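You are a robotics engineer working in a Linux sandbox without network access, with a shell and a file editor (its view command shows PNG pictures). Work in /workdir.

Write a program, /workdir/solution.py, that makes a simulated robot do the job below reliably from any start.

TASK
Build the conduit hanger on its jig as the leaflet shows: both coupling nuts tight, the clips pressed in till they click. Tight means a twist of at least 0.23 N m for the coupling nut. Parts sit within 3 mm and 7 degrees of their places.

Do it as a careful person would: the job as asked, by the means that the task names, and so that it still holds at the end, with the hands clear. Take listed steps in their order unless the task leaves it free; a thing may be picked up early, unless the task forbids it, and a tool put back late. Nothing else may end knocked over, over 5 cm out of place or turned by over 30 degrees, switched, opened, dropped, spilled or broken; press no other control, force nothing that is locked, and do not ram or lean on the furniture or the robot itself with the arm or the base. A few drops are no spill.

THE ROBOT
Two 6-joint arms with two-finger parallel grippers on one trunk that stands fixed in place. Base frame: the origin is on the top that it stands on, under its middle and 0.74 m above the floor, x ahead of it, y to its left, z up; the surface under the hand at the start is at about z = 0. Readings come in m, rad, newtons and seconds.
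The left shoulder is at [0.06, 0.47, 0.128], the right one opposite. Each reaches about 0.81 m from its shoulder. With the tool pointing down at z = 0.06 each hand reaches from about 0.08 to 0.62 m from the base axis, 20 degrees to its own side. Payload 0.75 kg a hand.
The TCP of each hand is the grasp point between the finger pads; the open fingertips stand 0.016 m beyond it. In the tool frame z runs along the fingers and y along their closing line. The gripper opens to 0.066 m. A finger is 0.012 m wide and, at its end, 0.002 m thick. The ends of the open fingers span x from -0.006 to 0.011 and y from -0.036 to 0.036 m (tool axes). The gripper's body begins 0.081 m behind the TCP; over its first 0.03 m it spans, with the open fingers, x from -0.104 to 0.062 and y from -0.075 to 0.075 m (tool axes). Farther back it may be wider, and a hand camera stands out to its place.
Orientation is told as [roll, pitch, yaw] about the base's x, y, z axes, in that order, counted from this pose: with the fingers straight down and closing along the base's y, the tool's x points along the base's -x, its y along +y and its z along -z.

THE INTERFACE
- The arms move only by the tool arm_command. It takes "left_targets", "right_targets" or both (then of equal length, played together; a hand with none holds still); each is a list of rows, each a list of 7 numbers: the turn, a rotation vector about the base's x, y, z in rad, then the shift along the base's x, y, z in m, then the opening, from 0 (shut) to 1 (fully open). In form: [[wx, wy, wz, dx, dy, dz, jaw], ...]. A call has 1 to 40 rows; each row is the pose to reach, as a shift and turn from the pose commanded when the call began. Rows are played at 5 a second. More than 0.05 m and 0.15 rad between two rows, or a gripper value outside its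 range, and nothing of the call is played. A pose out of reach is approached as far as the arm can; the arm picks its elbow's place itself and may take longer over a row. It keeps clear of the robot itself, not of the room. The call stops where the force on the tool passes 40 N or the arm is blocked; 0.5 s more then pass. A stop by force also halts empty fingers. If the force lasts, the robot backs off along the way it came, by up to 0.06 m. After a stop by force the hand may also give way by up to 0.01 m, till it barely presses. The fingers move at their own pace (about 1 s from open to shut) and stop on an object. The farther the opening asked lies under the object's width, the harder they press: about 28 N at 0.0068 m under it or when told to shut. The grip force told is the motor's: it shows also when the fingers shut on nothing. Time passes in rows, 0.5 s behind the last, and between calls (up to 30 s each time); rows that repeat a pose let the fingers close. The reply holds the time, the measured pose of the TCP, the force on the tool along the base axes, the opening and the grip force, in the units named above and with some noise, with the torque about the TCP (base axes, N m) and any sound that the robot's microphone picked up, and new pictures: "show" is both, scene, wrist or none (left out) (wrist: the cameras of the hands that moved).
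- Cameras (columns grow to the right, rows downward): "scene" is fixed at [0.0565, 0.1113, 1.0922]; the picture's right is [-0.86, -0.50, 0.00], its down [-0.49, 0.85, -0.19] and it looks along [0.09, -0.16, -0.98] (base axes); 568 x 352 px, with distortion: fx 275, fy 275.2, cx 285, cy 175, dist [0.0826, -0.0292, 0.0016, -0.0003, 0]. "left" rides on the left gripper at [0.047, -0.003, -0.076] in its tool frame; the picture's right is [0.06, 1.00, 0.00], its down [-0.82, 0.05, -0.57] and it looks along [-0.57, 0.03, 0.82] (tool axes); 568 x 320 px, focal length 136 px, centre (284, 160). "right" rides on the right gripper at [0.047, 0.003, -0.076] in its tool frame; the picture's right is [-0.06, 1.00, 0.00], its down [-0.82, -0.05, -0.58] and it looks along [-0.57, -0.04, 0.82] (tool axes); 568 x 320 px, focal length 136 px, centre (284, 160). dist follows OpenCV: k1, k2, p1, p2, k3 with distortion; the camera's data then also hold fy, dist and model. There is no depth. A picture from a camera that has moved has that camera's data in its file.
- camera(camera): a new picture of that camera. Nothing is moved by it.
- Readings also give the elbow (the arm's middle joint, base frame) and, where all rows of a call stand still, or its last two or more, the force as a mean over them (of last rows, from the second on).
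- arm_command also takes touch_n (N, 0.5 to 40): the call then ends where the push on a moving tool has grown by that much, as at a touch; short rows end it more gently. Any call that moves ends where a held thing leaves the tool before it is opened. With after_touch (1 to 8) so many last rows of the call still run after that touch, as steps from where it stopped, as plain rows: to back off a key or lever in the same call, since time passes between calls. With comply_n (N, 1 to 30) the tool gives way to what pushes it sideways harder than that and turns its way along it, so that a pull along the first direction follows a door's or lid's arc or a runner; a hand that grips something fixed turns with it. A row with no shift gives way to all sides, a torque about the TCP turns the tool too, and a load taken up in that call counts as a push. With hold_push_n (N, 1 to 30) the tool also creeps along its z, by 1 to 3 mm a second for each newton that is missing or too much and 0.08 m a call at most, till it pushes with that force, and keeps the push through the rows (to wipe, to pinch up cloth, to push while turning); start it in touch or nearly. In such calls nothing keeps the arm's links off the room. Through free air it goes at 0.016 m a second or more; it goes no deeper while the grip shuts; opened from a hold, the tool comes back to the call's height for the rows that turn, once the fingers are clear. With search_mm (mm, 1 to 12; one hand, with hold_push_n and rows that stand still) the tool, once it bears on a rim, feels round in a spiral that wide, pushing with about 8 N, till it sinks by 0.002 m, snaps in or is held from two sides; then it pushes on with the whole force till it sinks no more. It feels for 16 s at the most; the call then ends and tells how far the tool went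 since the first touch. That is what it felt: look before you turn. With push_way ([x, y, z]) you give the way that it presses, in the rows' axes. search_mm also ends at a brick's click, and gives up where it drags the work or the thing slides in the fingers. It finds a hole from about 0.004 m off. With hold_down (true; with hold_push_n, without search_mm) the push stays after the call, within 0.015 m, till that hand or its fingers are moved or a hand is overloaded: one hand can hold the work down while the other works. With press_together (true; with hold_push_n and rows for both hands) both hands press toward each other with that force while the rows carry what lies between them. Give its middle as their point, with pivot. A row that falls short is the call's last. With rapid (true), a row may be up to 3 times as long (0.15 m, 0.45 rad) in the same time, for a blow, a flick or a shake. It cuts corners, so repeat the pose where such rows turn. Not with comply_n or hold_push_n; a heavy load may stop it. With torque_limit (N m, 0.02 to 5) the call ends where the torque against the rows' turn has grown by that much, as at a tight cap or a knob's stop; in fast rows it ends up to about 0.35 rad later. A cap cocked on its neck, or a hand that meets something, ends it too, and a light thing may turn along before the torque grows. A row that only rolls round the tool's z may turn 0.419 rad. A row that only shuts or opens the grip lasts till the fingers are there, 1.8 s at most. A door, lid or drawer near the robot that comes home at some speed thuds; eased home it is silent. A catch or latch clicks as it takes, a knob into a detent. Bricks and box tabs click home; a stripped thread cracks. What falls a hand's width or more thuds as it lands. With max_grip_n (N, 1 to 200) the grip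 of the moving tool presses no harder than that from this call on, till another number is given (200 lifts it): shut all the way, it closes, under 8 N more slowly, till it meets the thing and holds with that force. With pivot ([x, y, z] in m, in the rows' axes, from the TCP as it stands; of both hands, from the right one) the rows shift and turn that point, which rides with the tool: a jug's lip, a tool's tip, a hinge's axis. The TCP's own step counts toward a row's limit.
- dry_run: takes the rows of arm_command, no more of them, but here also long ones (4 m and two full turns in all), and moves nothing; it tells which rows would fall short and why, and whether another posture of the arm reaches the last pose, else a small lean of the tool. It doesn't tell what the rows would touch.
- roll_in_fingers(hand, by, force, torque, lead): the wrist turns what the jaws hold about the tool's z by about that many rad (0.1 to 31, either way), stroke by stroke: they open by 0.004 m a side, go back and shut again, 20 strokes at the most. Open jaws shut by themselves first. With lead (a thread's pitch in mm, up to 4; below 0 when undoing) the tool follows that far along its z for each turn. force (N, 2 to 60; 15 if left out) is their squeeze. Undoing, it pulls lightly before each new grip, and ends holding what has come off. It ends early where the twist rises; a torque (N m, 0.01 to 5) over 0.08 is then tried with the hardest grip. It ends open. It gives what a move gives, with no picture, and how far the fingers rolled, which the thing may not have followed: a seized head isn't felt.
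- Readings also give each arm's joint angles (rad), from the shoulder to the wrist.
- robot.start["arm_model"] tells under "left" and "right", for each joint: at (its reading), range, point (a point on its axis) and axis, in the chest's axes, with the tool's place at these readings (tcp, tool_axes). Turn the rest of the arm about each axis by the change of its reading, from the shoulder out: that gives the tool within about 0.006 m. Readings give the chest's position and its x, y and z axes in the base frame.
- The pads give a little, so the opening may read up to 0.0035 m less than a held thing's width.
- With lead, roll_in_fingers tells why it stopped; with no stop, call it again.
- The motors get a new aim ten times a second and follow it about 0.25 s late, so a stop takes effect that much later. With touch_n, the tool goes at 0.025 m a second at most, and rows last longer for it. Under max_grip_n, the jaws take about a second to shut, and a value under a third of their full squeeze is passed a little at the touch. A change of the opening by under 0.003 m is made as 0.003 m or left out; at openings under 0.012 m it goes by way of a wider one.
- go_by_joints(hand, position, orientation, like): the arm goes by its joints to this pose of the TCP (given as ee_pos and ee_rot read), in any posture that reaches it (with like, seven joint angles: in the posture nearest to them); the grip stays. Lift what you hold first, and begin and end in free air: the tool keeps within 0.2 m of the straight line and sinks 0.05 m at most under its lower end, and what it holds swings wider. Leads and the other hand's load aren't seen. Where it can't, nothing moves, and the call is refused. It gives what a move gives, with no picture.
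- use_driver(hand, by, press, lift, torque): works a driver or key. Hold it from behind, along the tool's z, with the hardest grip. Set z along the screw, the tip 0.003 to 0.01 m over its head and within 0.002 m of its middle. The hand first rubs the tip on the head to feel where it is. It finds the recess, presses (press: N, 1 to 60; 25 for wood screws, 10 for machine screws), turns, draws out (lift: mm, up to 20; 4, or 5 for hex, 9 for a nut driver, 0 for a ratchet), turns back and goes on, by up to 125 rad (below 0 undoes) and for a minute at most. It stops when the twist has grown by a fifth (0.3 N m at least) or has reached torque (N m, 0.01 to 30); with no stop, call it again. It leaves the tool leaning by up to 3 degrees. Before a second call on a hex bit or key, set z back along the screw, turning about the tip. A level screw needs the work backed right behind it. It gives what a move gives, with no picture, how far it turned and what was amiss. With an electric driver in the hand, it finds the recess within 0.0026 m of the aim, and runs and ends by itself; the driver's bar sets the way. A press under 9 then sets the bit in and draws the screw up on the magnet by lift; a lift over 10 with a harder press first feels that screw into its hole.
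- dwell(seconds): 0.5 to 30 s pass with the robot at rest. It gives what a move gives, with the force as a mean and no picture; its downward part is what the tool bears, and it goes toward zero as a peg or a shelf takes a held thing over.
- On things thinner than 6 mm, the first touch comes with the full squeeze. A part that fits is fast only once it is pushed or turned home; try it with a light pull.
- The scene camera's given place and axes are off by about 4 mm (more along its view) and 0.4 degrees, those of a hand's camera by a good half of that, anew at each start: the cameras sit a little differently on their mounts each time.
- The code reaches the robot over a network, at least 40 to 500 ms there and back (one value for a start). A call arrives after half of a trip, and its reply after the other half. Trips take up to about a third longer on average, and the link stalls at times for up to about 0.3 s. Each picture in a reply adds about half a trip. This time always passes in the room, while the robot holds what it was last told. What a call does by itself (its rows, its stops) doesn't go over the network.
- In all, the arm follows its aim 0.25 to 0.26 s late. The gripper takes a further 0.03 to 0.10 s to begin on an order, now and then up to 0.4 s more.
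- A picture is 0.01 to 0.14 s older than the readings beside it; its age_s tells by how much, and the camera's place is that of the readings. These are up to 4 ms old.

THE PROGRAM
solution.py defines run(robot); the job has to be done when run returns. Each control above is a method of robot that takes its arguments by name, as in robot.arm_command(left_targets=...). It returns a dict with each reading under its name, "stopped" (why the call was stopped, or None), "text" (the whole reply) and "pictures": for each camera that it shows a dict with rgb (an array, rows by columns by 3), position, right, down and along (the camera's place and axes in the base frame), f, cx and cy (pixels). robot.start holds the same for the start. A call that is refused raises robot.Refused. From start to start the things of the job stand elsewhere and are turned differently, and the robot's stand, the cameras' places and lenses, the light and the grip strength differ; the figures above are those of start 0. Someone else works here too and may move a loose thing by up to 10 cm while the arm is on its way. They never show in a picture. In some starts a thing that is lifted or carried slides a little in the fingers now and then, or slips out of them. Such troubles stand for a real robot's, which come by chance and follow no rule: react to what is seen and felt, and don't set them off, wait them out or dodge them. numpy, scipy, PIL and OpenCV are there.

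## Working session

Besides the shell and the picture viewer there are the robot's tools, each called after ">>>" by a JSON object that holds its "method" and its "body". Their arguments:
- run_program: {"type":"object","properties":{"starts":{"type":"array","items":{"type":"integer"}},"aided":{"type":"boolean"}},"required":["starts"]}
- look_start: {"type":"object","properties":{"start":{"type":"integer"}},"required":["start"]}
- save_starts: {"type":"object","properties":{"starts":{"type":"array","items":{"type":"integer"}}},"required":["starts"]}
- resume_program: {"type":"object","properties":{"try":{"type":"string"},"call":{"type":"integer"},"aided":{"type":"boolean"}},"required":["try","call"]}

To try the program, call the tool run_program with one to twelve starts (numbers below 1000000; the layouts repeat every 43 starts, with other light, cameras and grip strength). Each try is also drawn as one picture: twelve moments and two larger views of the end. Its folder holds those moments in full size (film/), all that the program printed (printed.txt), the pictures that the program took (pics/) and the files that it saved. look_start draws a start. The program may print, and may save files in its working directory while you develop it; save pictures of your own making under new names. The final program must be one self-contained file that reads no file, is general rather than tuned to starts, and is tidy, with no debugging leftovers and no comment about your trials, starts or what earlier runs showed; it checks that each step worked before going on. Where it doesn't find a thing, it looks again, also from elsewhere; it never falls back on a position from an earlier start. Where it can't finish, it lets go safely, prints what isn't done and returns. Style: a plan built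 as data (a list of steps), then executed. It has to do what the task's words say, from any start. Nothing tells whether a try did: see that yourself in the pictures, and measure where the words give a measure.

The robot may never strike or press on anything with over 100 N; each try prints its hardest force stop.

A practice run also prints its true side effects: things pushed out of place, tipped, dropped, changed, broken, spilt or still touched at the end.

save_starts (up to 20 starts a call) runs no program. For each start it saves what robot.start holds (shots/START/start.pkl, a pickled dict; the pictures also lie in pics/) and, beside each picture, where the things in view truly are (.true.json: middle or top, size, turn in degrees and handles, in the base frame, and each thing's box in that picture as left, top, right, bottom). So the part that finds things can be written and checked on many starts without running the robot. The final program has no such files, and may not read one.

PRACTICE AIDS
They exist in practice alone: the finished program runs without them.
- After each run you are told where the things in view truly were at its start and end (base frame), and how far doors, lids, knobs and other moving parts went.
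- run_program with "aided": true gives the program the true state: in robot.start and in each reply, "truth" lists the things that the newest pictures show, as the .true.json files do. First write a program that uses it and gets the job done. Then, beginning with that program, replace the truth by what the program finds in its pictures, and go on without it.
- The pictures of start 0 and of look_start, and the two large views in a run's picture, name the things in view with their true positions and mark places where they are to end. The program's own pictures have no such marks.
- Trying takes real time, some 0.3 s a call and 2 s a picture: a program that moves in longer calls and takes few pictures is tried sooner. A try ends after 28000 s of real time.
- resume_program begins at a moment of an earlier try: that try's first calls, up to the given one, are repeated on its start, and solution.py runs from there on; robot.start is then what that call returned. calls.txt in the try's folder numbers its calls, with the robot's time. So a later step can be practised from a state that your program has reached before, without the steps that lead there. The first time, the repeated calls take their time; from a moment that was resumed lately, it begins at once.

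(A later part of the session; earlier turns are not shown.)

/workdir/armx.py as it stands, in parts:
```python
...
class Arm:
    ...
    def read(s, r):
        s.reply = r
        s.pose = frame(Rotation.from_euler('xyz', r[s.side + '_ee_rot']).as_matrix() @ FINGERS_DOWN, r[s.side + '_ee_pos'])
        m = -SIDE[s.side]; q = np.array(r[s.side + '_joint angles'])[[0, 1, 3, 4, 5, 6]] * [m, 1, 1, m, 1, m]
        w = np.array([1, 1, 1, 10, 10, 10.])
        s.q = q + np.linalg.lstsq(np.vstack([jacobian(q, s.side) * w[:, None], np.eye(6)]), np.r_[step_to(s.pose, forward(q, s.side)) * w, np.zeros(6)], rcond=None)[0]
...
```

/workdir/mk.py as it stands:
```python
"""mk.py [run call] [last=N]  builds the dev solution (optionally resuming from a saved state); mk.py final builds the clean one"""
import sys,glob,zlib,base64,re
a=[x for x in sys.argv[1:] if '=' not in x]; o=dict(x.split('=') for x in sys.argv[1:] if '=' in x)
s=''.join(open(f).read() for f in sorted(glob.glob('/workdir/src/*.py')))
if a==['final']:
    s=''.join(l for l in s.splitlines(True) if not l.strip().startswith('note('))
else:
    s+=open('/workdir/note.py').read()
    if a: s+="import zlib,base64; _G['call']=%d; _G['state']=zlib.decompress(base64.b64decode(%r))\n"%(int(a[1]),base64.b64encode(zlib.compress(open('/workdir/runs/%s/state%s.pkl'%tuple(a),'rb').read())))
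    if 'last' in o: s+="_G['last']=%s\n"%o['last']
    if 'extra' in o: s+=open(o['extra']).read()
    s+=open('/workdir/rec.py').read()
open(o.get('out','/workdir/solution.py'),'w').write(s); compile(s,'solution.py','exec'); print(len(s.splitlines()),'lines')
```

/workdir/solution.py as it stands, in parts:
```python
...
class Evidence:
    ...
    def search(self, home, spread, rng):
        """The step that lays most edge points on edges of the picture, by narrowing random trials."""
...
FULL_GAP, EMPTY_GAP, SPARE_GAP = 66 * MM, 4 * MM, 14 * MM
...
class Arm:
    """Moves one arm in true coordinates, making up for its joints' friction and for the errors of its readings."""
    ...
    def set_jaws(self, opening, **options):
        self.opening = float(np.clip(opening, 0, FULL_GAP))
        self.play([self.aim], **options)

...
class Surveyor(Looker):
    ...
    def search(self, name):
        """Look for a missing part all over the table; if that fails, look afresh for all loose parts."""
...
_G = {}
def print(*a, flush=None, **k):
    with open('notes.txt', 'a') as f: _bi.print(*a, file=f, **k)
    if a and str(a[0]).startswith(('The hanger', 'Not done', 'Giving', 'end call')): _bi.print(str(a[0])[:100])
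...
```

```bash
cd /workdir; cut -c1-220 runs/036_start130/notes.txt; python mk.py final; awk 'length>120' solution.py; python - <<'EOF'
import ast,re,collections
s=open('/workdir/solution.py').read(); t=ast.parse(s)
names=collections.Counter(re.findall(r'[A-Za-z_]\w*',s))
for n in ast.walk(t):
    if isinstance(n,(ast.FunctionDef,ast.ClassDef)) and names[n.name]<2: print('unused',n.name)
    if isinstance(n,ast.Name) and isinstance(n.ctx,ast.Store) and names[n.id]<2: print('unused var',n.id)
    if isinstance(n,(ast.Import,ast.ImportFrom)):
        for a in n.names:
            if names[(a.asname or a.name)]<2: print('unused import',a.name)
for f in ast.walk(t):
    if isinstance(f,ast.FunctionDef):
        st={n.id for n in ast.walk(f) if isinstance(n,ast.Name) and isinstance(n.ctx,ast.Store)}
        ld={n.id for n in ast.walk(f) if isinstance(n,ast.Name) and isinstance(n.ctx,ast.Load)}
        if st-ld-{'_'}: print(f.name,st-ld-{'_'})
print([l for l in s.splitlines() if re.search(r'note\(|truth|open\(|pickle',l)])
EOF
```

```text
== step 2 square washer call 153 t 466 cpu 2
 study square washer rest 0 1.40 [60 61 61] [-0.3 -2.4 0.6 0.0 0.0 0.0] [290 370 17] [-0.3 -0.3 0.1]
   truth [290 370  17] -89.0 0 mine [290 370 17]
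 take left pitch 0 w 41 final 0.55 133 [-0.1 0.2 -0.2 -0.4] short [-0.1 -1.2 -0.4] push 2 gap 40.3 N 26
  held 0.71 0.71 0.71 #0 154 [-0.5 13 -3.8 0.1 -0.2 -0.1] seat 0.47 166 [-0.2 -0.3 0.1 -0.0]
  held 0.68 0.68 0.68 #0 155 [1.5 10 -3.9 0.1 -0.2 -0.1] seat 0.46 172 [-0.1 0.0 0.2 -0.0]
h0.3 lower -2.1 aimed -4.7 push -0>15 [0.1 0.6 0.3]
   truth [281 226  27] -180.0 0 mine [280 226 27]
  sits 0.63 0.63 261 [-2.1 -2.8 0.6 0.7 0.5 0.3]

== step 3 square washer call 180 t 522 cpu 4
 study square washer rest 0 1.48 [63 63 63] [-0.4 -1.0 0.6 0.0 0.0 0.0] [289 443 17] [-0.2 -0.4 -0.1]
   truth [289 442  17] -89.0 0 mine [289 443 17]
 take left pitch 0 w 41 final 0.61 134 [-13 0.2 -0.2 0.1] short [-0.7 0.2 -0.8] push 2 gap 40.3 N 26
{#186 stopped in row 3 (left hand): the held thing left the tool; the commanded pose is now the measured one} Trouble with the square washer at +125 mm: stopped in row 3 (left hand): the held thing left the tool; the com

== step 3 square washer call 189 t 542 cpu 6
 spot square washer 1.32 0.00 [289 442 17]
 study square washer rest 0 1.32 [56 55 55] [1.0 0.8 -0.3 0.0 0.0 -0.0] [289 443 17] [0.0 0.2 -0.5]
   truth [289 442  17] -90.0 0 mine [289 443 17]
 take left pitch 0 w 41 final 0.72 133 [7.2 0.1 0.2 -0.3] short [0.3 -0.5 0.2] push 2 gap 40.6 N 26
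  held 0.69 0.69 0.69 #0 155 [-0.6 4.2 0.9 0.3 -0.1 -0.6] seat 0.41 155 [0.1 0.3 0.1 -0.0]
  held 0.69 0.69 0.69 #0 153 [-3.0 7.0 2.7 0.3 -0.1 -0.6] seat 0.46 161 [0.2 0.3 0.3 -0.1]
h0.9 h0.5 lower -2.3 aimed -5.1 push 1>10 [-0.1 -0.3 -0.1]
   truth [280 -25  27] 90.0 0 mine [280 -24 27]
  sits 0.64 0.65 269 [0.5 -2.0 1.3 -0.3 0.1 0.3]

== step 4 strut call 220 t 607 cpu 9
end call 220 t 607 cpu 9 MB 153
2319 lines
[]
```

```bash
cd /workdir; cp solution.py /tmp/final_037.py; cat > chaos3.py <<'EOF'

_sink = Arm.sink
def _chaos_sink(self, depth):
    if self.held and self.held.kind.name == 'square washer' and not _G.get('did') and (self.pose @ self.grasp)[2, 3] < 0.047:
        _G['did'] = True
        self.set_jaws(FULL_GAP); self.set_jaws(0)
        print('CHAOS gap %.1f' % (self.gap * 1e3))
    return _sink(self, depth)
Arm.sink = _chaos_sink
EOF
python mk.py 035_start130 153 last=3 extra=chaos3.py
```

```text
2422 lines
```

>>> {"method": "resume_program", "body": {"try": "035_start130", "call": 153, "aided": true}}

```text
start 130: the program ran to its end; ended at 533 s after 29 calls; force stops 0; side effects: none; picture: runs/037_start130/film.png
truly, at the start (base frame, m): slotted strut middle [0.392, 0.167, 0.011], turned -101.0 degrees; hex bolt middle [0.193, 0.152, 0.024], turned 98.0 degrees; square washer middle [0.289, 0.442, 0.017], turned -89.0 degrees; saddle washer middle [0.18, 0.305, 0.008], turned 50.0 degrees; hex bolt middle [0.089, 0.132, 0.024], turned 72.0 degrees; square washer middle [0.29, 0.37, 0.017], turned -89.0 degrees; saddle washer middle [0.433, 0.37, 0.008], turned 24.0 degrees; coupling nut middle [0.104, -0.152, 0.009], turned 106.0 degrees; coupling nut middle [0.175, -0.173, 0.009], turned 63.0 degrees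; small conduit clip middle [0.414, -0.196, 0.015], turned -118.0 degrees; large conduit clip middle [0.441, -0.247, 0.018], turned -102.0 degrees; large conduit clip middle [0.371, -0.359, 0.011], turned 92.0 degrees; small conduit clip middle [0.179, -0.066, 0.011], turned 122.0 degrees; clip holder middle [0.35, -0.2, 0.008], turned -90.0 degrees; spanner middle [0.439, -0.187, 0.005], turned -87.0 degrees; washer holder middle [0.29, 0.406, 0.007], turned -89.0 degrees
truly, at the end (base frame, m): slotted strut middle [0.392, 0.167, 0.011], turned -101.0 degrees; hex bolt middle [0.28, 0.225, 0.042], turned -91.0 degrees; square washer middle [0.289, 0.442, 0.017], turned -89.0 degrees; saddle washer middle [0.18, 0.305, 0.008], turned 50.0 degrees; hex bolt middle [0.28, -0.025, 0.042], turned 152.0 degrees; square washer middle [0.28, 0.225, 0.027], turned 180.0 degrees; saddle washer middle [0.433, 0.37, 0.008], turned 24.0 degrees; coupling nut middle [0.104, -0.152, 0.009], turned 106.0 degrees; coupling nut middle [0.175, -0.173, 0.009], turned 63.0 degrees; small conduit clip middle [0.414, -0.196, 0.015], turned -118.0 degrees; large conduit clip middle [0.441, -0.247, 0.018], turned -102.0 degrees; large conduit clip middle [0.371, -0.359, 0.011], turned 92.0 degrees; small conduit clip middle [0.179, -0.066, 0.011], turned 122.0 degrees; washer holder middle [0.29, 0.406, 0.007], turned -89.0 degrees; clip holder middle [0.35, -0.2, 0.008], turned -90.0 degrees; conduit hanger leaflet middle [0.642, 0.063, 0.133], turned -108.0 degrees
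end call 182 t 533 cpu 5 MB 154
```

```bash
cd /workdir; cut -c1-220 runs/037_start130/notes.txt
```

```text
== step 2 square washer call 153 t 466 cpu 1
 study square washer rest 0 1.40 [59 61 61] [-1.2 -2.7 -0.7 0.0 0.0 -0.0] [290 370 17] [-0.3 -0.4 0.2]
   truth [290 370  17] -89.0 0 mine [290 370 17]
 take left pitch 0 w 41 final 0.58 133 [-2.2 0.3 -0.1 -0.4] short [0.3 -0.7 0.5] push 3 gap 40.3 N 26
  held 0.72 0.72 0.72 #0 155 [-1.2 8.3 -4.5 -0.1 -0.1 -0.3] seat 0.46 168 [-0.3 -0.2 0.0 0.0]
  held 0.68 0.68 0.68 #0 154 [-1.2 9.8 -4.8 0.0 -0.2 -0.5] seat 0.46 165 [-0.3 -0.2 0.2 -0.1]
h0.9 h0.7 h1.0 h0.1 CHAOS gap 8.2
Trouble with the square washer at -125 mm: it slipped out of the fingers.

== step 2 square washer call 177 t 518 cpu 3
 spot square washer 1.35 0.00 [280 226 27]
 study square washer rest 0 1.33 [67 68 68] [0.1 -0.0 0.2 -0.0 -0.0 0.0] [280 226 28] [-0.1 0.0 0.4]
   truth [280 225  27] 180.0 0 mine [280 226 28]

== step 3 square washer call 182 t 533 cpu 5
end call 182 t 533 cpu 5 MB 154
```

```bash
cd /workdir; python mk.py final; cmp solution.py /tmp/final_037.py && echo same; cp -r src /tmp/src_038
```

```text
2319 lines
same
```

>>> {"method": "run_program", "body": {"starts": [132,133,134,135,136,137,138,139,140,141,142,143], "aided": false}}

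```text
start 132: the program ran to its end; ended at 1552 s after 636 calls; force stops 0; side effects: none; picture: runs/038_start132/film.png
truly, at the start (base frame, m): slotted strut middle [0.189, 0.007, 0.011], turned -84.0 degrees; hex bolt middle [0.18, 0.226, 0.024], turned 17.0 degrees; square washer middle [0.321, 0.289, 0.017], turned -90.0 degrees; saddle washer middle [0.406, 0.293, 0.008], turned 155.0 degrees; hex bolt middle [0.442, 0.13, 0.024], turned -135.0 degrees; square washer middle [0.321, 0.217, 0.017], turned -90.0 degrees; saddle washer middle [0.5, 0.315, 0.008], turned -135.0 degrees; coupling nut middle [0.412, -0.133, 0.009], turned -142.0 degrees; coupling nut middle [0.338, -0.474, 0.009], turned -165.0 degrees; small conduit clip middle [0.151, -0.247, 0.011], turned 135.0 degrees; large conduit clip middle [0.438, -0.229, 0.011], turned -84.0 degrees; large conduit clip middle [0.214, -0.448, 0.011], turned -30.0 degrees; small conduit clip middle [0.229, -0.301, 0.011], turned -151.0 degrees; washer holder middle [0.321, 0.253, 0.007], turned -90.0 degrees; clip holder middle [0.35, -0.35, 0.008], turned -90.0 degrees; conduit hanger leaflet middle [0.612, 0.013, 0.133], turned -96.0 degrees
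truly, at the end (base frame, m): slotted strut middle [0.28, -0.051, 0.041], turned -90.0 degrees; square washer middle [0.28, -0.176, 0.027], turned 0.0 degrees; saddle washer middle [0.28, 0.075, 0.049], turned 90.0 degrees; saddle washer middle [0.279, -0.175, 0.049], turned -90.0 degrees; coupling nut middle [0.28, 0.075, 0.072], turned -146.0 degrees; coupling nut middle [0.28, -0.175, 0.072], turned 144.0 degrees; small conduit clip middle [0.28, 0.024, 0.061], turned -90.0 degrees; large conduit clip middle [0.28, -0.026, 0.064], turned 90.0 degrees; large conduit clip middle [0.28, -0.076, 0.064], turned -90.0 degrees; small conduit clip middle [0.28, -0.126, 0.061], turned -90.0 degrees; clip holder middle [0.35, -0.35, 0.008], turned -90.0 degrees; spanner middle [0.477, -0.375, 0.005], turned -73.0 degrees; washer holder middle [0.321, 0.253, 0.007], turned -90.0 degrees
Trouble with the saddle washer at -125 mm: no saddle washer lies where one was seen.
The twist on the coupling nut at -125 mm came to 0.38 N m.
The twist on the coupling nut at +125 mm came to 0.41 N m.
The hanger is built.

start 133: the program ran to its end; ended at 1801 s after 823 calls; force stops 0; side effects: none; picture: runs/038_start133/film.png
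truly, at the start (base frame, m): slotted strut middle [0.361, 0.112, 0.011], turned 90.0 degrees; hex bolt middle [0.423, 0.203, 0.024], turned -40.0 degrees; square washer middle [0.283, 0.382, 0.017], turned -100.0 degrees; saddle washer middle [0.314, 0.47, 0.008], turned 103.0 degrees; hex bolt middle [0.414, 0.138, 0.024], turned -175.0 degrees; square washer middle [0.27, 0.312, 0.017], turned -100.0 degrees; saddle washer middle [0.125, 0.131, 0.008], turned -2.0 degrees; coupling nut middle [0.271, -0.249, 0.009], turned 119.0 degrees; coupling nut middle [0.451, -0.065, 0.009], turned -22.0 degrees; small conduit clip middle [0.451, -0.146, 0.016], turned -136.0 degrees; large conduit clip middle [0.418, -0.214, 0.015], turned -37.0 degrees; large conduit clip middle [0.213, -0.326, 0.011], turned -169.0 degrees; small conduit clip middle [0.286, -0.426, 0.011], turned 36.0 degrees; washer holder middle [0.276, 0.347, 0.007], turned -100.0 degrees; clip holder middle [0.35, -0.25, 0.008], turned -90.0 degrees; spanner middle [0.446, -0.218, 0.005], turned -77.0 degrees
truly, at the end (base frame, m): slotted strut middle [0.28, 0.05, 0.041], turned 90.0 degrees; hex bolt middle [0.28, -0.075, 0.042], turned -35.0 degrees; square washer middle [0.28, -0.075, 0.027], turned 90.0 degrees; saddle washer middle [0.279, -0.075, 0.049], turned 90.0 degrees; square washer middle [0.28, 0.175, 0.027], turned 180.0 degrees; saddle washer middle [0.28, 0.175, 0.049], turned -90.0 degrees; coupling nut middle [0.28, -0.075, 0.072], turned -90.0 degrees; coupling nut middle [0.28, 0.175, 0.072], turned -86.0 degrees; small conduit clip middle [0.28, 0.125, 0.061], turned -90.0 degrees; large conduit clip middle [0.28, 0.075, 0.064], turned -90.0 degrees; large conduit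 clip middle [0.28, 0.025, 0.064], turned 90.0 degrees; small conduit clip middle [0.28, -0.025, 0.061], turned 90.0 degrees; washer holder middle [0.276, 0.347, 0.007], turned -100.0 degrees; clip holder middle [0.35, -0.25, 0.008], turned -90.0 degrees; spanner middle [0.445, -0.219, 0.005], turned -77.0 degrees
Trouble with the strut at +0 mm: the strut would not go in.
Trouble with the strut at +0 mm: the strut would not go in.
Trouble with the strut at +0 mm: the strut has moved.
The twist on the coupling nut at -125 mm came to 0.41 N m.
The twist on the coupling nut at +125 mm came to 0.43 N m.
The hanger is built.

start 134: the program ran to its end; ended at 1407 s after 620 calls; force stops 0; side effects: none; picture: runs/038_start134/film.png
truly, at the start (base frame, m): slotted strut middle [0.27, -0.065, 0.011], turned -93.0 degrees; hex bolt middle [0.354, 0.111, 0.024], turned -65.0 degrees; square washer middle [0.266, 0.236, 0.017], turned -86.0 degrees; saddle washer middle [0.351, 0.228, 0.008], turned 85.0 degrees; hex bolt middle [0.105, 0.084, 0.024], turned 108.0 degrees; square washer middle [0.271, 0.164, 0.017], turned -86.0 degrees; saddle washer middle [0.361, -0.066, 0.008], turned 8.0 degrees; coupling nut middle [0.038, -0.079, 0.009], turned -147.0 degrees; coupling nut middle [0.019, -0.141, 0.009], turned -176.0 degrees; small conduit clip middle [0.224, -0.4, 0.011], turned -40.0 degrees; large conduit clip middle [0.355, -0.2, 0.011], turned -2.0 degrees; large conduit clip middle [0.017, -0.31, 0.011], turned 139.0 degrees; small conduit clip middle [0.286, -0.526, 0.011], turned -101.0 degrees; spanner middle [0.365, -0.358, 0.005], turned -80.0 degrees; clip holder middle [0.265, -0.362, 0.008], turned -84.0 degrees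; washer holder middle [0.269, 0.2, 0.007], turned -86.0 degrees
truly, at the end (base frame, m): slotted strut middle [0.18, -0.05, 0.041], turned -90.0 degrees; hex bolt middle [0.18, -0.175, 0.042], turned 25.0 degrees; square washer middle [0.18, -0.175, 0.027], turned 90.0 degrees; saddle washer middle [0.181, 0.075, 0.049], turned -90.0 degrees; saddle washer middle [0.179, -0.175, 0.049], turned -90.0 degrees; coupling nut middle [0.18, -0.175, 0.072], turned 91.0 degrees; coupling nut middle [0.18, 0.075, 0.072], turned -103.0 degrees; small conduit clip middle [0.18, 0.025, 0.061], turned -90.0 degrees; large conduit clip middle [0.18, -0.025, 0.064], turned -90.0 degrees; large conduit clip middle [0.18, -0.075, 0.064], turned -91.0 degrees; small conduit clip middle [0.18, -0.125, 0.061], turned 90.0 degrees; clip holder middle [0.265, -0.362, 0.008], turned -84.0 degrees; spanner middle [0.365, -0.358, 0.005], turned -80.0 degrees; washer holder middle [0.269, 0.2, 0.007], turned -85.0 degrees
Trouble with the coupling nut at -125 mm: no hand gets to the coupling nut.
The twist on the coupling nut at -125 mm came to 0.39 N m.
The twist on the coupling nut at +125 mm came to 0.42 N m.
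The hanger is built.

start 135: the program ran to its end; ended at 1430 s after 592 calls; force stops 0; side effects: none; picture: runs/038_start135/film.png
truly, at the start (base frame, m): slotted strut middle [0.329, -0.048, 0.011], turned 88.0 degrees; hex bolt middle [0.153, -0.032, 0.024], turned 69.0 degrees; square washer middle [0.24, 0.241, 0.017], turned -117.0 degrees; saddle washer middle [0.442, 0.185, 0.008], turned 36.0 degrees; hex bolt middle [0.387, -0.115, 0.024], turned -66.0 degrees; square washer middle [0.208, 0.177, 0.017], turned -117.0 degrees; saddle washer middle [0.359, 0.237, 0.008], turned 11.0 degrees; coupling nut middle [0.346, -0.232, 0.009], turned 31.0 degrees; coupling nut middle [0.232, -0.397, 0.009], turned -26.0 degrees; small conduit clip middle [0.231, -0.449, 0.011], turned 5.0 degrees; large conduit clip middle [0.046, -0.315, 0.011], turned -145.0 degrees; large conduit clip middle [0.417, -0.294, 0.011], turned -112.0 degrees; small conduit clip middle [0.066, -0.201, 0.011], turned -88.0 degrees; conduit hanger leaflet middle [0.59, -0.136, 0.133], turned -83.0 degrees; clip holder middle [0.3, -0.4, 0.008], turned -90.0 degrees; washer holder middle [0.224, 0.209, 0.007], turned -117.0 degrees
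truly, at the end (base frame, m): slotted strut middle [0.229, -0.1, 0.041], turned 90.0 degrees; square washer middle [0.23, -0.225, 0.027], turned -91.0 degrees; saddle washer middle [0.23, -0.225, 0.049], turned -90.0 degrees; hex bolt middle [0.23, -0.225, 0.042], turned 85.0 degrees; saddle washer middle [0.23, 0.025, 0.049], turned -90.0 degrees; coupling nut middle [0.23, 0.025, 0.072], turned -134.0 degrees; coupling nut middle [0.23, -0.225, 0.072], turned -28.0 degrees; small conduit clip middle [0.23, -0.175, 0.061], turned 90.0 degrees; large conduit clip middle [0.229, -0.125, 0.064], turned 90.0 degrees; large conduit clip middle [0.229, -0.075, 0.064], turned -90.0 degrees; small conduit clip middle [0.229, -0.025, 0.061], turned -90.0 degrees; clip holder middle [0.3, -0.4, 0.008], turned -90.0 degrees; spanner middle [0.398, -0.421, 0.005], turned -86.0 degrees; washer holder middle [0.224, 0.209, 0.007], turned -117.0 degrees
The twist on the coupling nut at -125 mm came to 0.43 N m.
The twist on the coupling nut at +125 mm came to 0.39 N m.
The hanger is built.

start 136: the program ran to its end; ended at 1511 s after 628 calls; force stops 0; side effects: none; picture: runs/038_start136/film.png
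truly, at the start (base frame, m): slotted strut middle [0.395, 0.05, 0.011], turned -90.0 degrees; hex bolt middle [0.218, 0.265, 0.024], turned 19.0 degrees; square washer middle [0.444, 0.324, 0.017], turned -82.0 degrees; saddle washer middle [0.218, 0.351, 0.008], turned 144.0 degrees; hex bolt middle [0.462, 0.182, 0.024], turned 63.0 degrees; square washer middle [0.453, 0.253, 0.017], turned -82.0 degrees; saddle washer middle [0.461, 0.105, 0.008], turned -82.0 degrees; coupling nut middle [0.344, 0.132, 0.009], turned -56.0 degrees; coupling nut middle [0.457, -0.12, 0.009], turned -93.0 degrees; small conduit clip middle [0.467, 0.029, 0.011], turned 120.0 degrees; large conduit clip middle [0.184, -0.007, 0.011], turned -180.0 degrees; large conduit clip middle [0.161, -0.341, 0.011], turned 60.0 degrees; small conduit clip middle [0.411, -0.228, 0.014], turned 73.0 degrees; clip holder middle [0.35, -0.25, 0.008], turned -90.0 degrees; washer holder middle [0.449, 0.289, 0.007], turned -82.0 degrees; spanner middle [0.436, -0.262, 0.005], turned -90.0 degrees
truly, at the end (base frame, m): slotted strut middle [0.28, 0.05, 0.041], turned 90.0 degrees; square washer middle [0.281, -0.075, 0.027], turned -90.0 degrees; saddle washer middle [0.28, 0.175, 0.049], turned 90.0 degrees; hex bolt middle [0.28, -0.075, 0.042], turned 25.0 degrees; saddle washer middle [0.279, -0.075, 0.049], turned -90.0 degrees; coupling nut middle [0.28, 0.175, 0.072], turned 93.0 degrees; coupling nut middle [0.28, -0.075, 0.072], turned -33.0 degrees; small conduit clip middle [0.28, 0.125, 0.061], turned -89.0 degrees; large conduit clip middle [0.28, 0.075, 0.064], turned -90.0 degrees; large conduit clip middle [0.28, 0.025, 0.064], turned 90.0 degrees; small conduit clip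 middle [0.279, -0.025, 0.061], turned 90.0 degrees; clip holder middle [0.35, -0.25, 0.008], turned -90.0 degrees; washer holder middle [0.449, 0.289, 0.007], turned -82.0 degrees; spanner middle [0.436, -0.262, 0.005], turned -90.0 degrees
Trouble with the square washer at +125 mm: it does not sit in its place.
The twist on the coupling nut at -125 mm came to 0.40 N m.
Trouble with the coupling nut at +125 mm: stopped in row 5 (right hand): the held thing left the tool; the commanded pose is now the measured one.
The twist on the coupling nut at +125 mm came to 0.36 N m.
The hanger is built.

start 137: the program ran to its end; ended at 1448 s after 571 calls; force stops 0; side effects: none; picture: runs/038_start137/film.png
truly, at the start (base frame, m): slotted strut middle [0.395, 0.05, 0.011], turned -90.0 degrees; hex bolt middle [0.458, 0.322, 0.024], turned -89.0 degrees; square washer middle [0.33, 0.391, 0.017], turned -98.0 degrees; saddle washer middle [0.468, 0.144, 0.008], turned -58.0 degrees; hex bolt middle [0.352, 0.133, 0.024], turned 85.0 degrees; square washer middle [0.321, 0.32, 0.017], turned -98.0 degrees; saddle washer middle [0.524, 0.423, 0.008], turned 128.0 degrees; coupling nut middle [0.19, 0.034, 0.009], turned 40.0 degrees; coupling nut middle [0.295, -0.234, 0.009], turned -13.0 degrees; small conduit clip middle [0.188, -0.378, 0.011], turned 148.0 degrees; large conduit clip middle [0.15, -0.165, 0.011], turned -150.0 degrees; large conduit clip middle [0.161, -0.06, 0.011], turned -120.0 degrees; small conduit clip middle [0.466, -0.28, 0.018], turned 130.0 degrees; clip holder middle [0.35, -0.25, 0.008], turned -90.0 degrees; spanner middle [0.466, -0.281, 0.005], turned -95.0 degrees; washer holder middle [0.326, 0.356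, 0.007], turned -98.0 degrees
truly, at the end (base frame, m): slotted strut middle [0.28, 0.05, 0.041], turned 90.0 degrees; hex bolt middle [0.28, -0.075, 0.042], turned -93.0 degrees; square washer middle [0.28, -0.075, 0.027], turned 90.0 degrees; saddle washer middle [0.28, 0.174, 0.049], turned -90.0 degrees; saddle washer middle [0.279, -0.075, 0.049], turned 90.0 degrees; coupling nut middle [0.28, 0.175, 0.072], turned -143.0 degrees; coupling nut middle [0.28, -0.075, 0.072], turned 78.0 degrees; small conduit clip middle [0.279, -0.025, 0.061], turned 90.0 degrees; large conduit clip middle [0.28, 0.025, 0.064], turned -90.0 degrees; large conduit clip middle [0.28, 0.075, 0.064], turned -90.0 degrees; small conduit clip middle [0.28, 0.125, 0.061], turned -90.0 degrees; washer holder middle [0.325, 0.356, 0.007], turned -98.0 degrees; clip holder middle [0.35, -0.25, 0.008], turned -90.0 degrees; spanner middle [0.466, -0.281, 0.005], turned -95.0 degrees
The twist on the coupling nut at -125 mm came to 0.38 N m.
The twist on the coupling nut at +125 mm came to 0.42 N m.
The hanger is built.

start 138: the program ran to its end; ended at 1249 s after 564 calls; force stops 0; side effects: none; picture: runs/038_start138/film.png
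truly, at the start (base frame, m): slotted strut middle [0.313, 0.104, 0.011], turned -92.0 degrees; hex bolt middle [0.098, 0.35, 0.024], turned 162.0 degrees; square washer middle [0.291, 0.403, 0.017], turned -127.0 degrees; saddle washer middle [0.399, 0.277, 0.008], turned -174.0 degrees; hex bolt middle [0.124, 0.291, 0.024], turned -55.0 degrees; square washer middle [0.248, 0.345, 0.017], turned -127.0 degrees; saddle washer middle [0.388, 0.36, 0.008], turned 15.0 degrees; coupling nut middle [0.369, -0.039, 0.009], turned -104.0 degrees; small conduit clip middle [0.236, -0.225, 0.011], turned -39.0 degrees; large conduit clip middle [0.403, 0.04, 0.011], turned 154.0 degrees; large conduit clip middle [0.044, -0.231, 0.011], turned 110.0 degrees; small conduit clip middle [0.153, -0.172, 0.011], turned 61.0 degrees; spanner middle [0.395, -0.182, 0.005], turned -82.0 degrees; conduit hanger leaflet middle [0.567, 0.087, 0.133], turned -85.0 degrees; washer holder middle [0.27, 0.374, 0.007], turned -127.0 degrees; clip holder middle [0.3, -0.25, 0.008], turned -90.0 degrees
truly, at the end (base frame, m): slotted strut middle [0.23, 0.05, 0.041], turned 90.0 degrees; hex bolt middle [0.23, -0.075, 0.042], turned -95.0 degrees; square washer middle [0.231, -0.075, 0.027], turned 90.0 degrees; saddle washer middle [0.231, 0.175, 0.049], turned -91.0 degrees; saddle washer middle [0.23, -0.075, 0.049], turned -90.0 degrees; coupling nut middle [0.23, 0.175, 0.072], turned 31.0 degrees; coupling nut middle [0.23, -0.075, 0.072], turned -142.0 degrees; small conduit clip middle [0.23, -0.025, 0.061], turned 89.0 degrees; large conduit clip middle [0.23, 0.075, 0.064], turned -90.0 degrees; large conduit clip middle [0.23, 0.025, 0.064], turned -90.0 degrees; small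 conduit clip middle [0.231, 0.125, 0.061], turned -90.0 degrees; washer holder middle [0.27, 0.374, 0.007], turned -127.0 degrees; clip holder middle [0.3, -0.25, 0.008], turned -90.0 degrees; spanner middle [0.395, -0.182, 0.005], turned -82.0 degrees
The twist on the coupling nut at -125 mm came to 0.36 N m.
The twist on the coupling nut at +125 mm came to 0.40 N m.
The hanger is built.

start 139: the program ran to its end; ended at 1640 s after 604 calls; force stops 0; side effects: none; picture: runs/038_start139/film.png
truly, at the start (base frame, m): slotted strut middle [0.389, -0.139, 0.011], turned -94.0 degrees; hex bolt middle [0.525, 0.148, 0.024], turned -138.0 degrees; square washer middle [0.336, 0.191, 0.017], turned -83.0 degrees; saddle washer middle [0.217, 0.109, 0.008], turned -84.0 degrees; hex bolt middle [0.415, 0.054, 0.024], turned -117.0 degrees; square washer middle [0.345, 0.12, 0.017], turned -83.0 degrees; saddle washer middle [0.164, 0.244, 0.008], turned 123.0 degrees; coupling nut middle [0.29, -0.504, 0.009], turned -88.0 degrees; coupling nut middle [0.282, -0.426, 0.009], turned 126.0 degrees; small conduit clip middle [0.193, -0.214, 0.011], turned 125.0 degrees; large conduit clip middle [0.46, -0.103, 0.011], turned -93.0 degrees; large conduit clip middle [0.406, -0.352, 0.011], turned 83.0 degrees; small conduit clip middle [0.052, -0.271, 0.011], turned -85.0 degrees; washer holder middle [0.34, 0.156, 0.007], turned -83.0 degrees; clip holder middle [0.35, -0.45, 0.008], turned -90.0 degrees; spanner middle [0.461, -0.363, 0.005], turned -87.0 degrees
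truly, at the end (base frame, m): slotted strut middle [0.279, -0.149, 0.041], turned -90.0 degrees; square washer middle [0.28, -0.274, 0.027], turned -90.0 degrees; saddle washer middle [0.279, -0.025, 0.049], turned -91.0 degrees; square washer middle [0.279, -0.026, 0.027], turned 180.0 degrees; saddle washer middle [0.279, -0.274, 0.049], turned -90.0 degrees; coupling nut middle [0.28, -0.025, 0.072], turned -29.0 degrees; coupling nut middle [0.28, -0.275, 0.072], turned 73.0 degrees; small conduit clip middle [0.28, -0.074, 0.061], turned -90.0 degrees; large conduit clip middle [0.279, -0.124, 0.064], turned -90.0 degrees; large conduit clip middle [0.279, -0.174, 0.064], turned -90.0 degrees; small conduit clip middle [0.279, -0.224, 0.061], turned 90.0 degrees; clip holder middle [0.348, -0.446, 0.008], turned -91.0 degrees; spanner middle [0.461, -0.363, 0.005], turned -87.0 degrees; washer holder middle [0.34, 0.156, 0.007], turned -83.0 degrees
Trouble with the coupling nut at -125 mm: the fingers did not close well on the coupling nut.
The twist on the coupling nut at -125 mm came to 0.43 N m.
Trouble with the coupling nut at +125 mm: no coupling nut lies where one was seen.
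The twist on the coupling nut at +125 mm came to 0.39 N m.
The hanger is built.

start 140: the program ran to its end; ended at 1618 s after 696 calls; force stops 0; side effects: none; picture: runs/038_start140/film.png
truly, at the start (base frame, m): slotted strut middle [0.364, 0.047, 0.011], turned -108.0 degrees; hex bolt middle [0.088, 0.304, 0.024], turned -158.0 degrees; square washer middle [0.336, 0.327, 0.017], turned -85.0 degrees; saddle washer middle [0.373, 0.417, 0.008], turned 103.0 degrees; hex bolt middle [0.126, -0.077, 0.024], turned -12.0 degrees; square washer middle [0.343, 0.255, 0.017], turned -85.0 degrees; saddle washer middle [0.447, 0.273, 0.008], turned 49.0 degrees; coupling nut middle [0.062, -0.277, 0.009], turned -77.0 degrees; coupling nut middle [0.077, -0.049, 0.009], turned -42.0 degrees; small conduit clip middle [0.139, -0.249, 0.011], turned -106.0 degrees; large conduit clip middle [0.199, -0.373, 0.011], turned -66.0 degrees; large conduit clip middle [0.121, -0.165, 0.011], turned 21.0 degrees; small conduit clip middle [0.383, -0.367, 0.015], turned -114.0 degrees; clip holder middle [0.3, -0.3, 0.008], turned -90.0 degrees; conduit hanger leaflet middle [0.559, -0.109, 0.133], turned -91.0 degrees; washer holder middle [0.34, 0.291, 0.007], turned -85.0 degrees
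truly, at the end (base frame, m): slotted strut middle [0.23, 0.0, 0.041], turned 90.0 degrees; hex bolt middle [0.23, -0.125, 0.042], turned -95.0 degrees; square washer middle [0.23, -0.125, 0.027], turned -91.0 degrees; saddle washer middle [0.229, -0.125, 0.049], turned 89.0 degrees; saddle washer middle [0.231, 0.125, 0.049], turned -91.0 degrees; coupling nut middle [0.23, -0.125, 0.072], turned 150.0 degrees; coupling nut middle [0.23, 0.125, 0.072], turned 140.0 degrees; small conduit clip middle [0.23, 0.075, 0.061], turned -90.0 degrees; large conduit clip middle [0.23, -0.025, 0.064], turned -90.0 degrees; large conduit clip middle [0.23, 0.025, 0.064], turned -90.0 degrees; small conduit clip middle [0.23, -0.075, 0.061], turned 90.0 degrees; spanner middle [0.367, -0.332, 0.005], turned -97.0 degrees; clip holder middle [0.3, -0.3, 0.008], turned -90.0 degrees; washer holder middle [0.339, 0.291, 0.007], turned -85.0 degrees
The twist on the coupling nut at -125 mm came to 0.33 N m.
The twist on the coupling nut at +125 mm came to 0.34 N m.
The hanger is built.

start 141: the program ran to its end; ended at 1858 s after 695 calls; force stops 0; side effects: none; picture: runs/038_start141/film.png
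truly, at the start (base frame, m): slotted strut middle [0.357, -0.047, 0.011], turned -93.0 degrees; hex bolt middle [0.141, -0.052, 0.024], turned -42.0 degrees; square washer middle [0.357, 0.305, 0.017], turned -109.0 degrees; saddle washer middle [0.469, 0.231, 0.008], turned 114.0 degrees; hex bolt middle [0.063, -0.042, 0.024], turned 14.0 degrees; square washer middle [0.333, 0.237, 0.017], turned -109.0 degrees; saddle washer middle [0.116, 0.198, 0.008], turned -5.0 degrees; coupling nut middle [0.416, -0.201, 0.009], turned 115.0 degrees; coupling nut middle [0.135, -0.364, 0.009], turned -105.0 degrees; small conduit clip middle [0.357, -0.24, 0.011], turned -164.0 degrees; large conduit clip middle [0.232, -0.267, 0.011], turned 153.0 degrees; large conduit clip middle [0.246, -0.478, 0.011], turned -159.0 degrees; small conduit clip middle [0.22, -0.392, 0.011], turned -180.0 degrees; conduit hanger leaflet middle [0.58, -0.129, 0.133], turned -83.0 degrees; clip holder middle [0.3, -0.35, 0.008], turned -90.0 degrees; washer holder middle [0.345, 0.271, 0.007], turned -109.0 degrees
truly, at the end (base frame, m): slotted strut middle [0.23, -0.05, 0.041], turned -90.0 degrees; square washer middle [0.23, -0.176, 0.027], turned -90.0 degrees; saddle washer middle [0.23, -0.175, 0.049], turned 90.0 degrees; saddle washer middle [0.23, 0.075, 0.049], turned 90.0 degrees; coupling nut middle [0.23, 0.075, 0.072], turned -35.0 degrees; coupling nut middle [0.23, -0.175, 0.072], turned 150.0 degrees; small conduit clip middle [0.23, 0.025, 0.061], turned -90.0 degrees; large conduit clip middle [0.23, -0.025, 0.064], turned -91.0 degrees; large conduit clip middle [0.23, -0.075, 0.064], turned 90.0 degrees; small conduit clip middle [0.23, -0.125, 0.061],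 turned 90.0 degrees; clip holder middle [0.3, -0.35, 0.008], turned -90.0 degrees; spanner middle [0.393, -0.382, 0.005], turned -86.0 degrees; washer holder middle [0.345, 0.271, 0.007], turned -109.0 degrees
Trouble with the bolt at +125 mm: it does not sit in its place.
Trouble with the saddle washer at -125 mm: no saddle washer lies where one was seen.
Trouble with the saddle washer at -125 mm: stopped in row 4 (left hand): the held thing left the tool; the commanded pose is now the measured one.
The twist on the coupling nut at -125 mm came to 0.38 N m.
The twist on the coupling nut at +125 mm came to 0.36 N m.
The hanger is built.

start 142: the program ran to its end; ended at 1512 s after 613 calls; force stops 0; side effects: none; picture: runs/038_start142/film.png
truly, at the start (base frame, m): slotted strut middle [0.428, -0.063, 0.011], turned -99.0 degrees; hex bolt middle [0.117, -0.04, 0.024], turned -79.0 degrees; square washer middle [0.331, 0.322, 0.017], turned -121.0 degrees; saddle washer middle [0.145, 0.334, 0.008], turned 176.0 degrees; hex bolt middle [0.452, 0.128, 0.024], turned 130.0 degrees; square washer middle [0.294, 0.26, 0.017], turned -121.0 degrees; saddle washer middle [0.369, 0.138, 0.008], turned -23.0 degrees; coupling nut middle [0.136, -0.14, 0.009], turned 24.0 degrees; coupling nut middle [0.35, -0.157, 0.009], turned -141.0 degrees; small conduit clip middle [0.492, -0.346, 0.011], turned -33.0 degrees; large conduit clip middle [0.246, -0.484, 0.011], turned -4.0 degrees; large conduit clip middle [0.085, -0.233, 0.011], turned -145.0 degrees; small conduit clip middle [0.415, -0.282, 0.011], turned -27.0 degrees; clip holder middle [0.35, -0.35, 0.008], turned -90.0 degrees; washer holder middle [0.312, 0.291, 0.007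], turned -121.0 degrees; conduit hanger leaflet middle [0.621, 0.033, 0.133], turned -85.0 degrees
truly, at the end (base frame, m): slotted strut middle [0.28, -0.05, 0.041], turned 90.0 degrees; square washer middle [0.279, -0.175, 0.027], turned 0.0 degrees; saddle washer middle [0.279, -0.175, 0.049], turned -91.0 degrees; saddle washer middle [0.28, 0.075, 0.049], turned -90.0 degrees; coupling nut middle [0.28, -0.175, 0.072], turned 139.0 degrees; coupling nut middle [0.28, 0.075, 0.072], turned -34.0 degrees; small conduit clip middle [0.28, -0.125, 0.061], turned -90.0 degrees; large conduit clip middle [0.28, -0.075, 0.064], turned 89.0 degrees; large conduit clip middle [0.28, -0.025, 0.064], turned 90.0 degrees; small conduit clip middle [0.28, 0.025, 0.061], turned 89.0 degrees; clip holder middle [0.35, -0.35, 0.008], turned -90.0 degrees; washer holder middle [0.313, 0.291, 0.007], turned -121.0 degrees; spanner middle [0.457, -0.365, 0.005], turned -106.0 degrees
Trouble with the square washer at +125 mm: stopped in row 21 (left hand): the held thing left the tool; the commanded pose is now the measured one.
The twist on the coupling nut at -125 mm came to 0.42 N m.
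The twist on the coupling nut at +125 mm came to 0.43 N m.
The hanger is built.

start 143: the program ran to its end; ended at 1374 s after 598 calls; force stops 0; side effects: none; picture: runs/038_start143/film.png
truly, at the start (base frame, m): slotted strut middle [0.395, 0.05, 0.011], turned -90.0 degrees; hex bolt middle [0.273, 0.278, 0.024], turned -98.0 degrees; square washer middle [0.332, 0.436, 0.017], turned -110.0 degrees; saddle washer middle [0.177, 0.174, 0.008], turned 100.0 degrees; hex bolt middle [0.478, 0.413, 0.024], turned 20.0 degrees; square washer middle [0.307, 0.368, 0.017], turned -110.0 degrees; saddle washer middle [0.48, 0.281, 0.008], turned -82.0 degrees; coupling nut middle [0.349, -0.053, 0.009], turned 147.0 degrees; coupling nut middle [0.116, -0.081, 0.009], turned 149.0 degrees; small conduit clip middle [0.279, -0.43, 0.011], turned 86.0 degrees; large conduit clip middle [0.475, 0.151, 0.011], turned -99.0 degrees; large conduit clip middle [0.488, -0.274, 0.018], turned -27.0 degrees; small conduit clip middle [0.035, -0.166, 0.011], turned 103.0 degrees; clip holder middle [0.35, -0.25, 0.008], turned -90.0 degrees; spanner middle [0.486, -0.262, 0.005], turned -69.0 degrees; conduit hanger leaflet middle [0.644, 0.089, 0.133], turned -95.0 degrees
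truly, at the end (base frame, m): slotted strut middle [0.28, 0.049, 0.041], turned 90.0 degrees; square washer middle [0.28, -0.076, 0.027], turned 90.0 degrees; saddle washer middle [0.28, 0.174, 0.049], turned -90.0 degrees; hex bolt middle [0.28, -0.075, 0.042], turned -35.0 degrees; saddle washer middle [0.279, -0.075, 0.049], turned 90.0 degrees; coupling nut middle [0.28, 0.175, 0.072], turned -23.0 degrees; coupling nut middle [0.28, -0.075, 0.072], turned -155.0 degrees; small conduit clip middle [0.279, -0.026, 0.061], turned -90.0 degrees; large conduit clip middle [0.28, 0.074, 0.064], turned 90.0 degrees; large conduit clip middle [0.28, 0.024, 0.064], turned 90.0 degrees; small conduit clip middle [0.28, 0.124, 0.061], turned -90.0 degrees; washer holder middle [0.319, 0.402, 0.007], turned -110.0 degrees; clip holder middle [0.35, -0.25, 0.008], turned -90.0 degrees; spanner middle [0.486, -0.262, 0.005], turned -69.0 degrees
The twist on the coupling nut at -125 mm came to 0.37 N m.
The twist on the coupling nut at +125 mm came to 0.38 N m.
The hanger is built.
```

View /workdir/runs/038_start133/film.png

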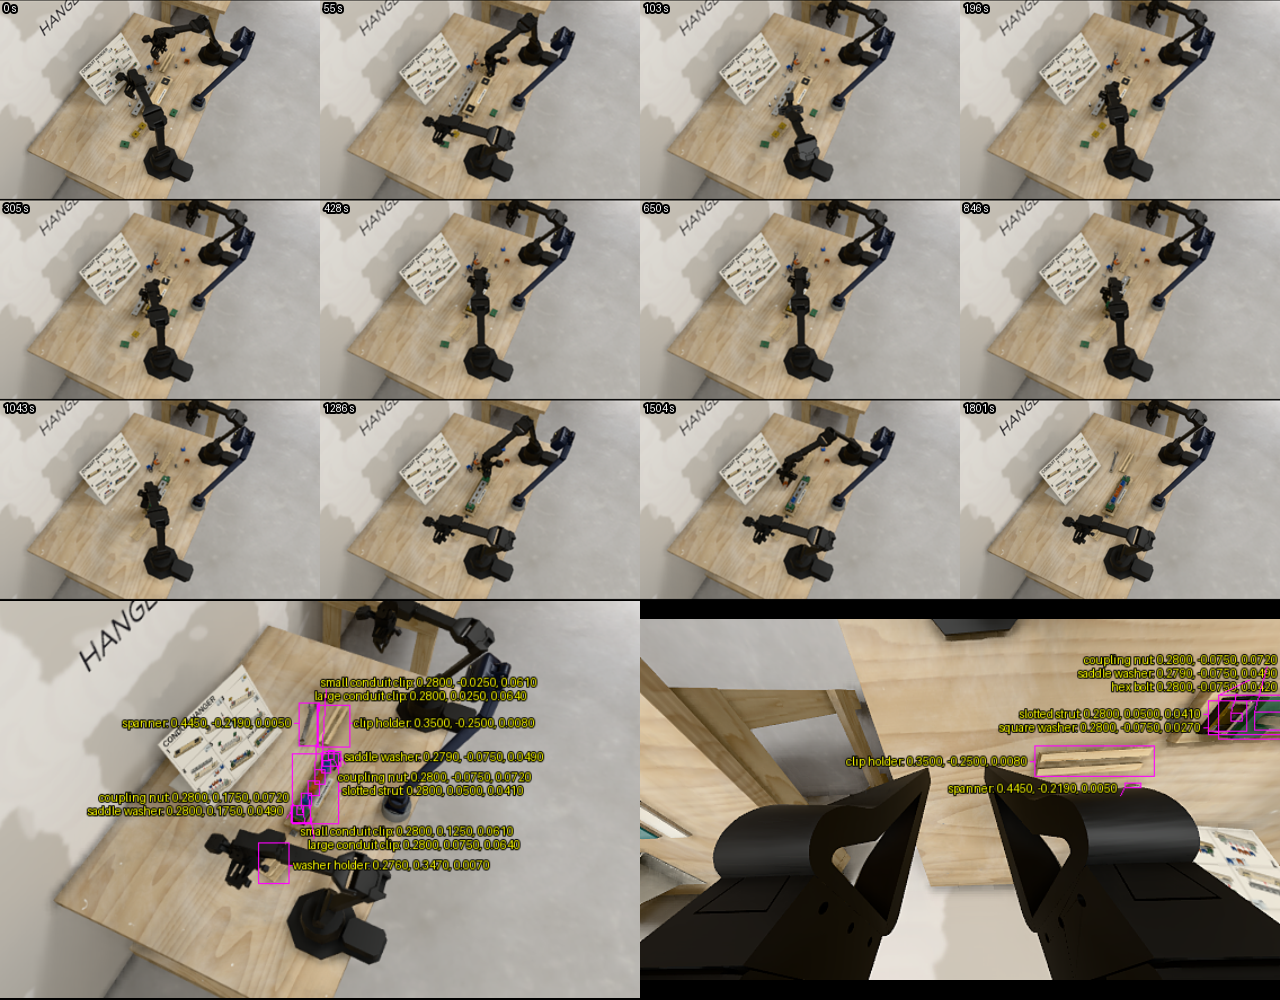

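```bash
cd /workdir; ls runs/038_start133 runs/038_start133/film; ls runs/038_start133/pics | wc -l; head -5 runs/038_start133/calls.txt; cmp solution.py runs/038_start133/solution.py && echo same; cat runs/038_start13[3]/printed.txt
```

```text
runs/038_start133:
calls.txt
film
film.png
pics
printed.txt
solution.py

runs/038_start133/film:
00_0s.png
01_55s.png
02_103s.png
03_196s.png
04_305s.png
05_428s.png
06_650s.png
07_846s.png
08_1043s.png
09_1286s.png
10_1504s.png
11_1801s.png
374
1 0.8 s go_by_joints
2 1.5 s go_by_joints
3 5.2 s arm_command
4 7.3 s arm_command
5 9.2 s arm_command
same
Trouble with the strut at +0 mm: the strut would not go in.
Trouble with the strut at +0 mm: the strut would not go in.
Trouble with the strut at +0 mm: the strut has moved.
The twist on the coupling nut at -125 mm came to 0.41 N m.
The twist on the coupling nut at +125 mm came to 0.43 N m.
The hanger is built.
```

```bash
cd /workdir; ls runs/038_start133/pics | tail -6; python - <<'EOF'
import glob,cv2,numpy as np
ims=[]
for s in range(132,144):
    f=sorted(glob.glob('runs/038_start%d/pics/*.png'%s))
    f=[x for x in f if 'scene' not in x][-1]
    im=cv2.imread(f); cv2.putText(im,str(s),(5,25),0,0.8,(0,255,255),2); ims.append(im)
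cv2.imwrite('/tmp/ends.png',np.vstack([np.hstack(ims[i:i+3]) for i in range(0,12,3)]))
EOF
```

```text
856_right.json
856_right.png
863_right.json
863_right.png
883_right.json
883_right.png
```

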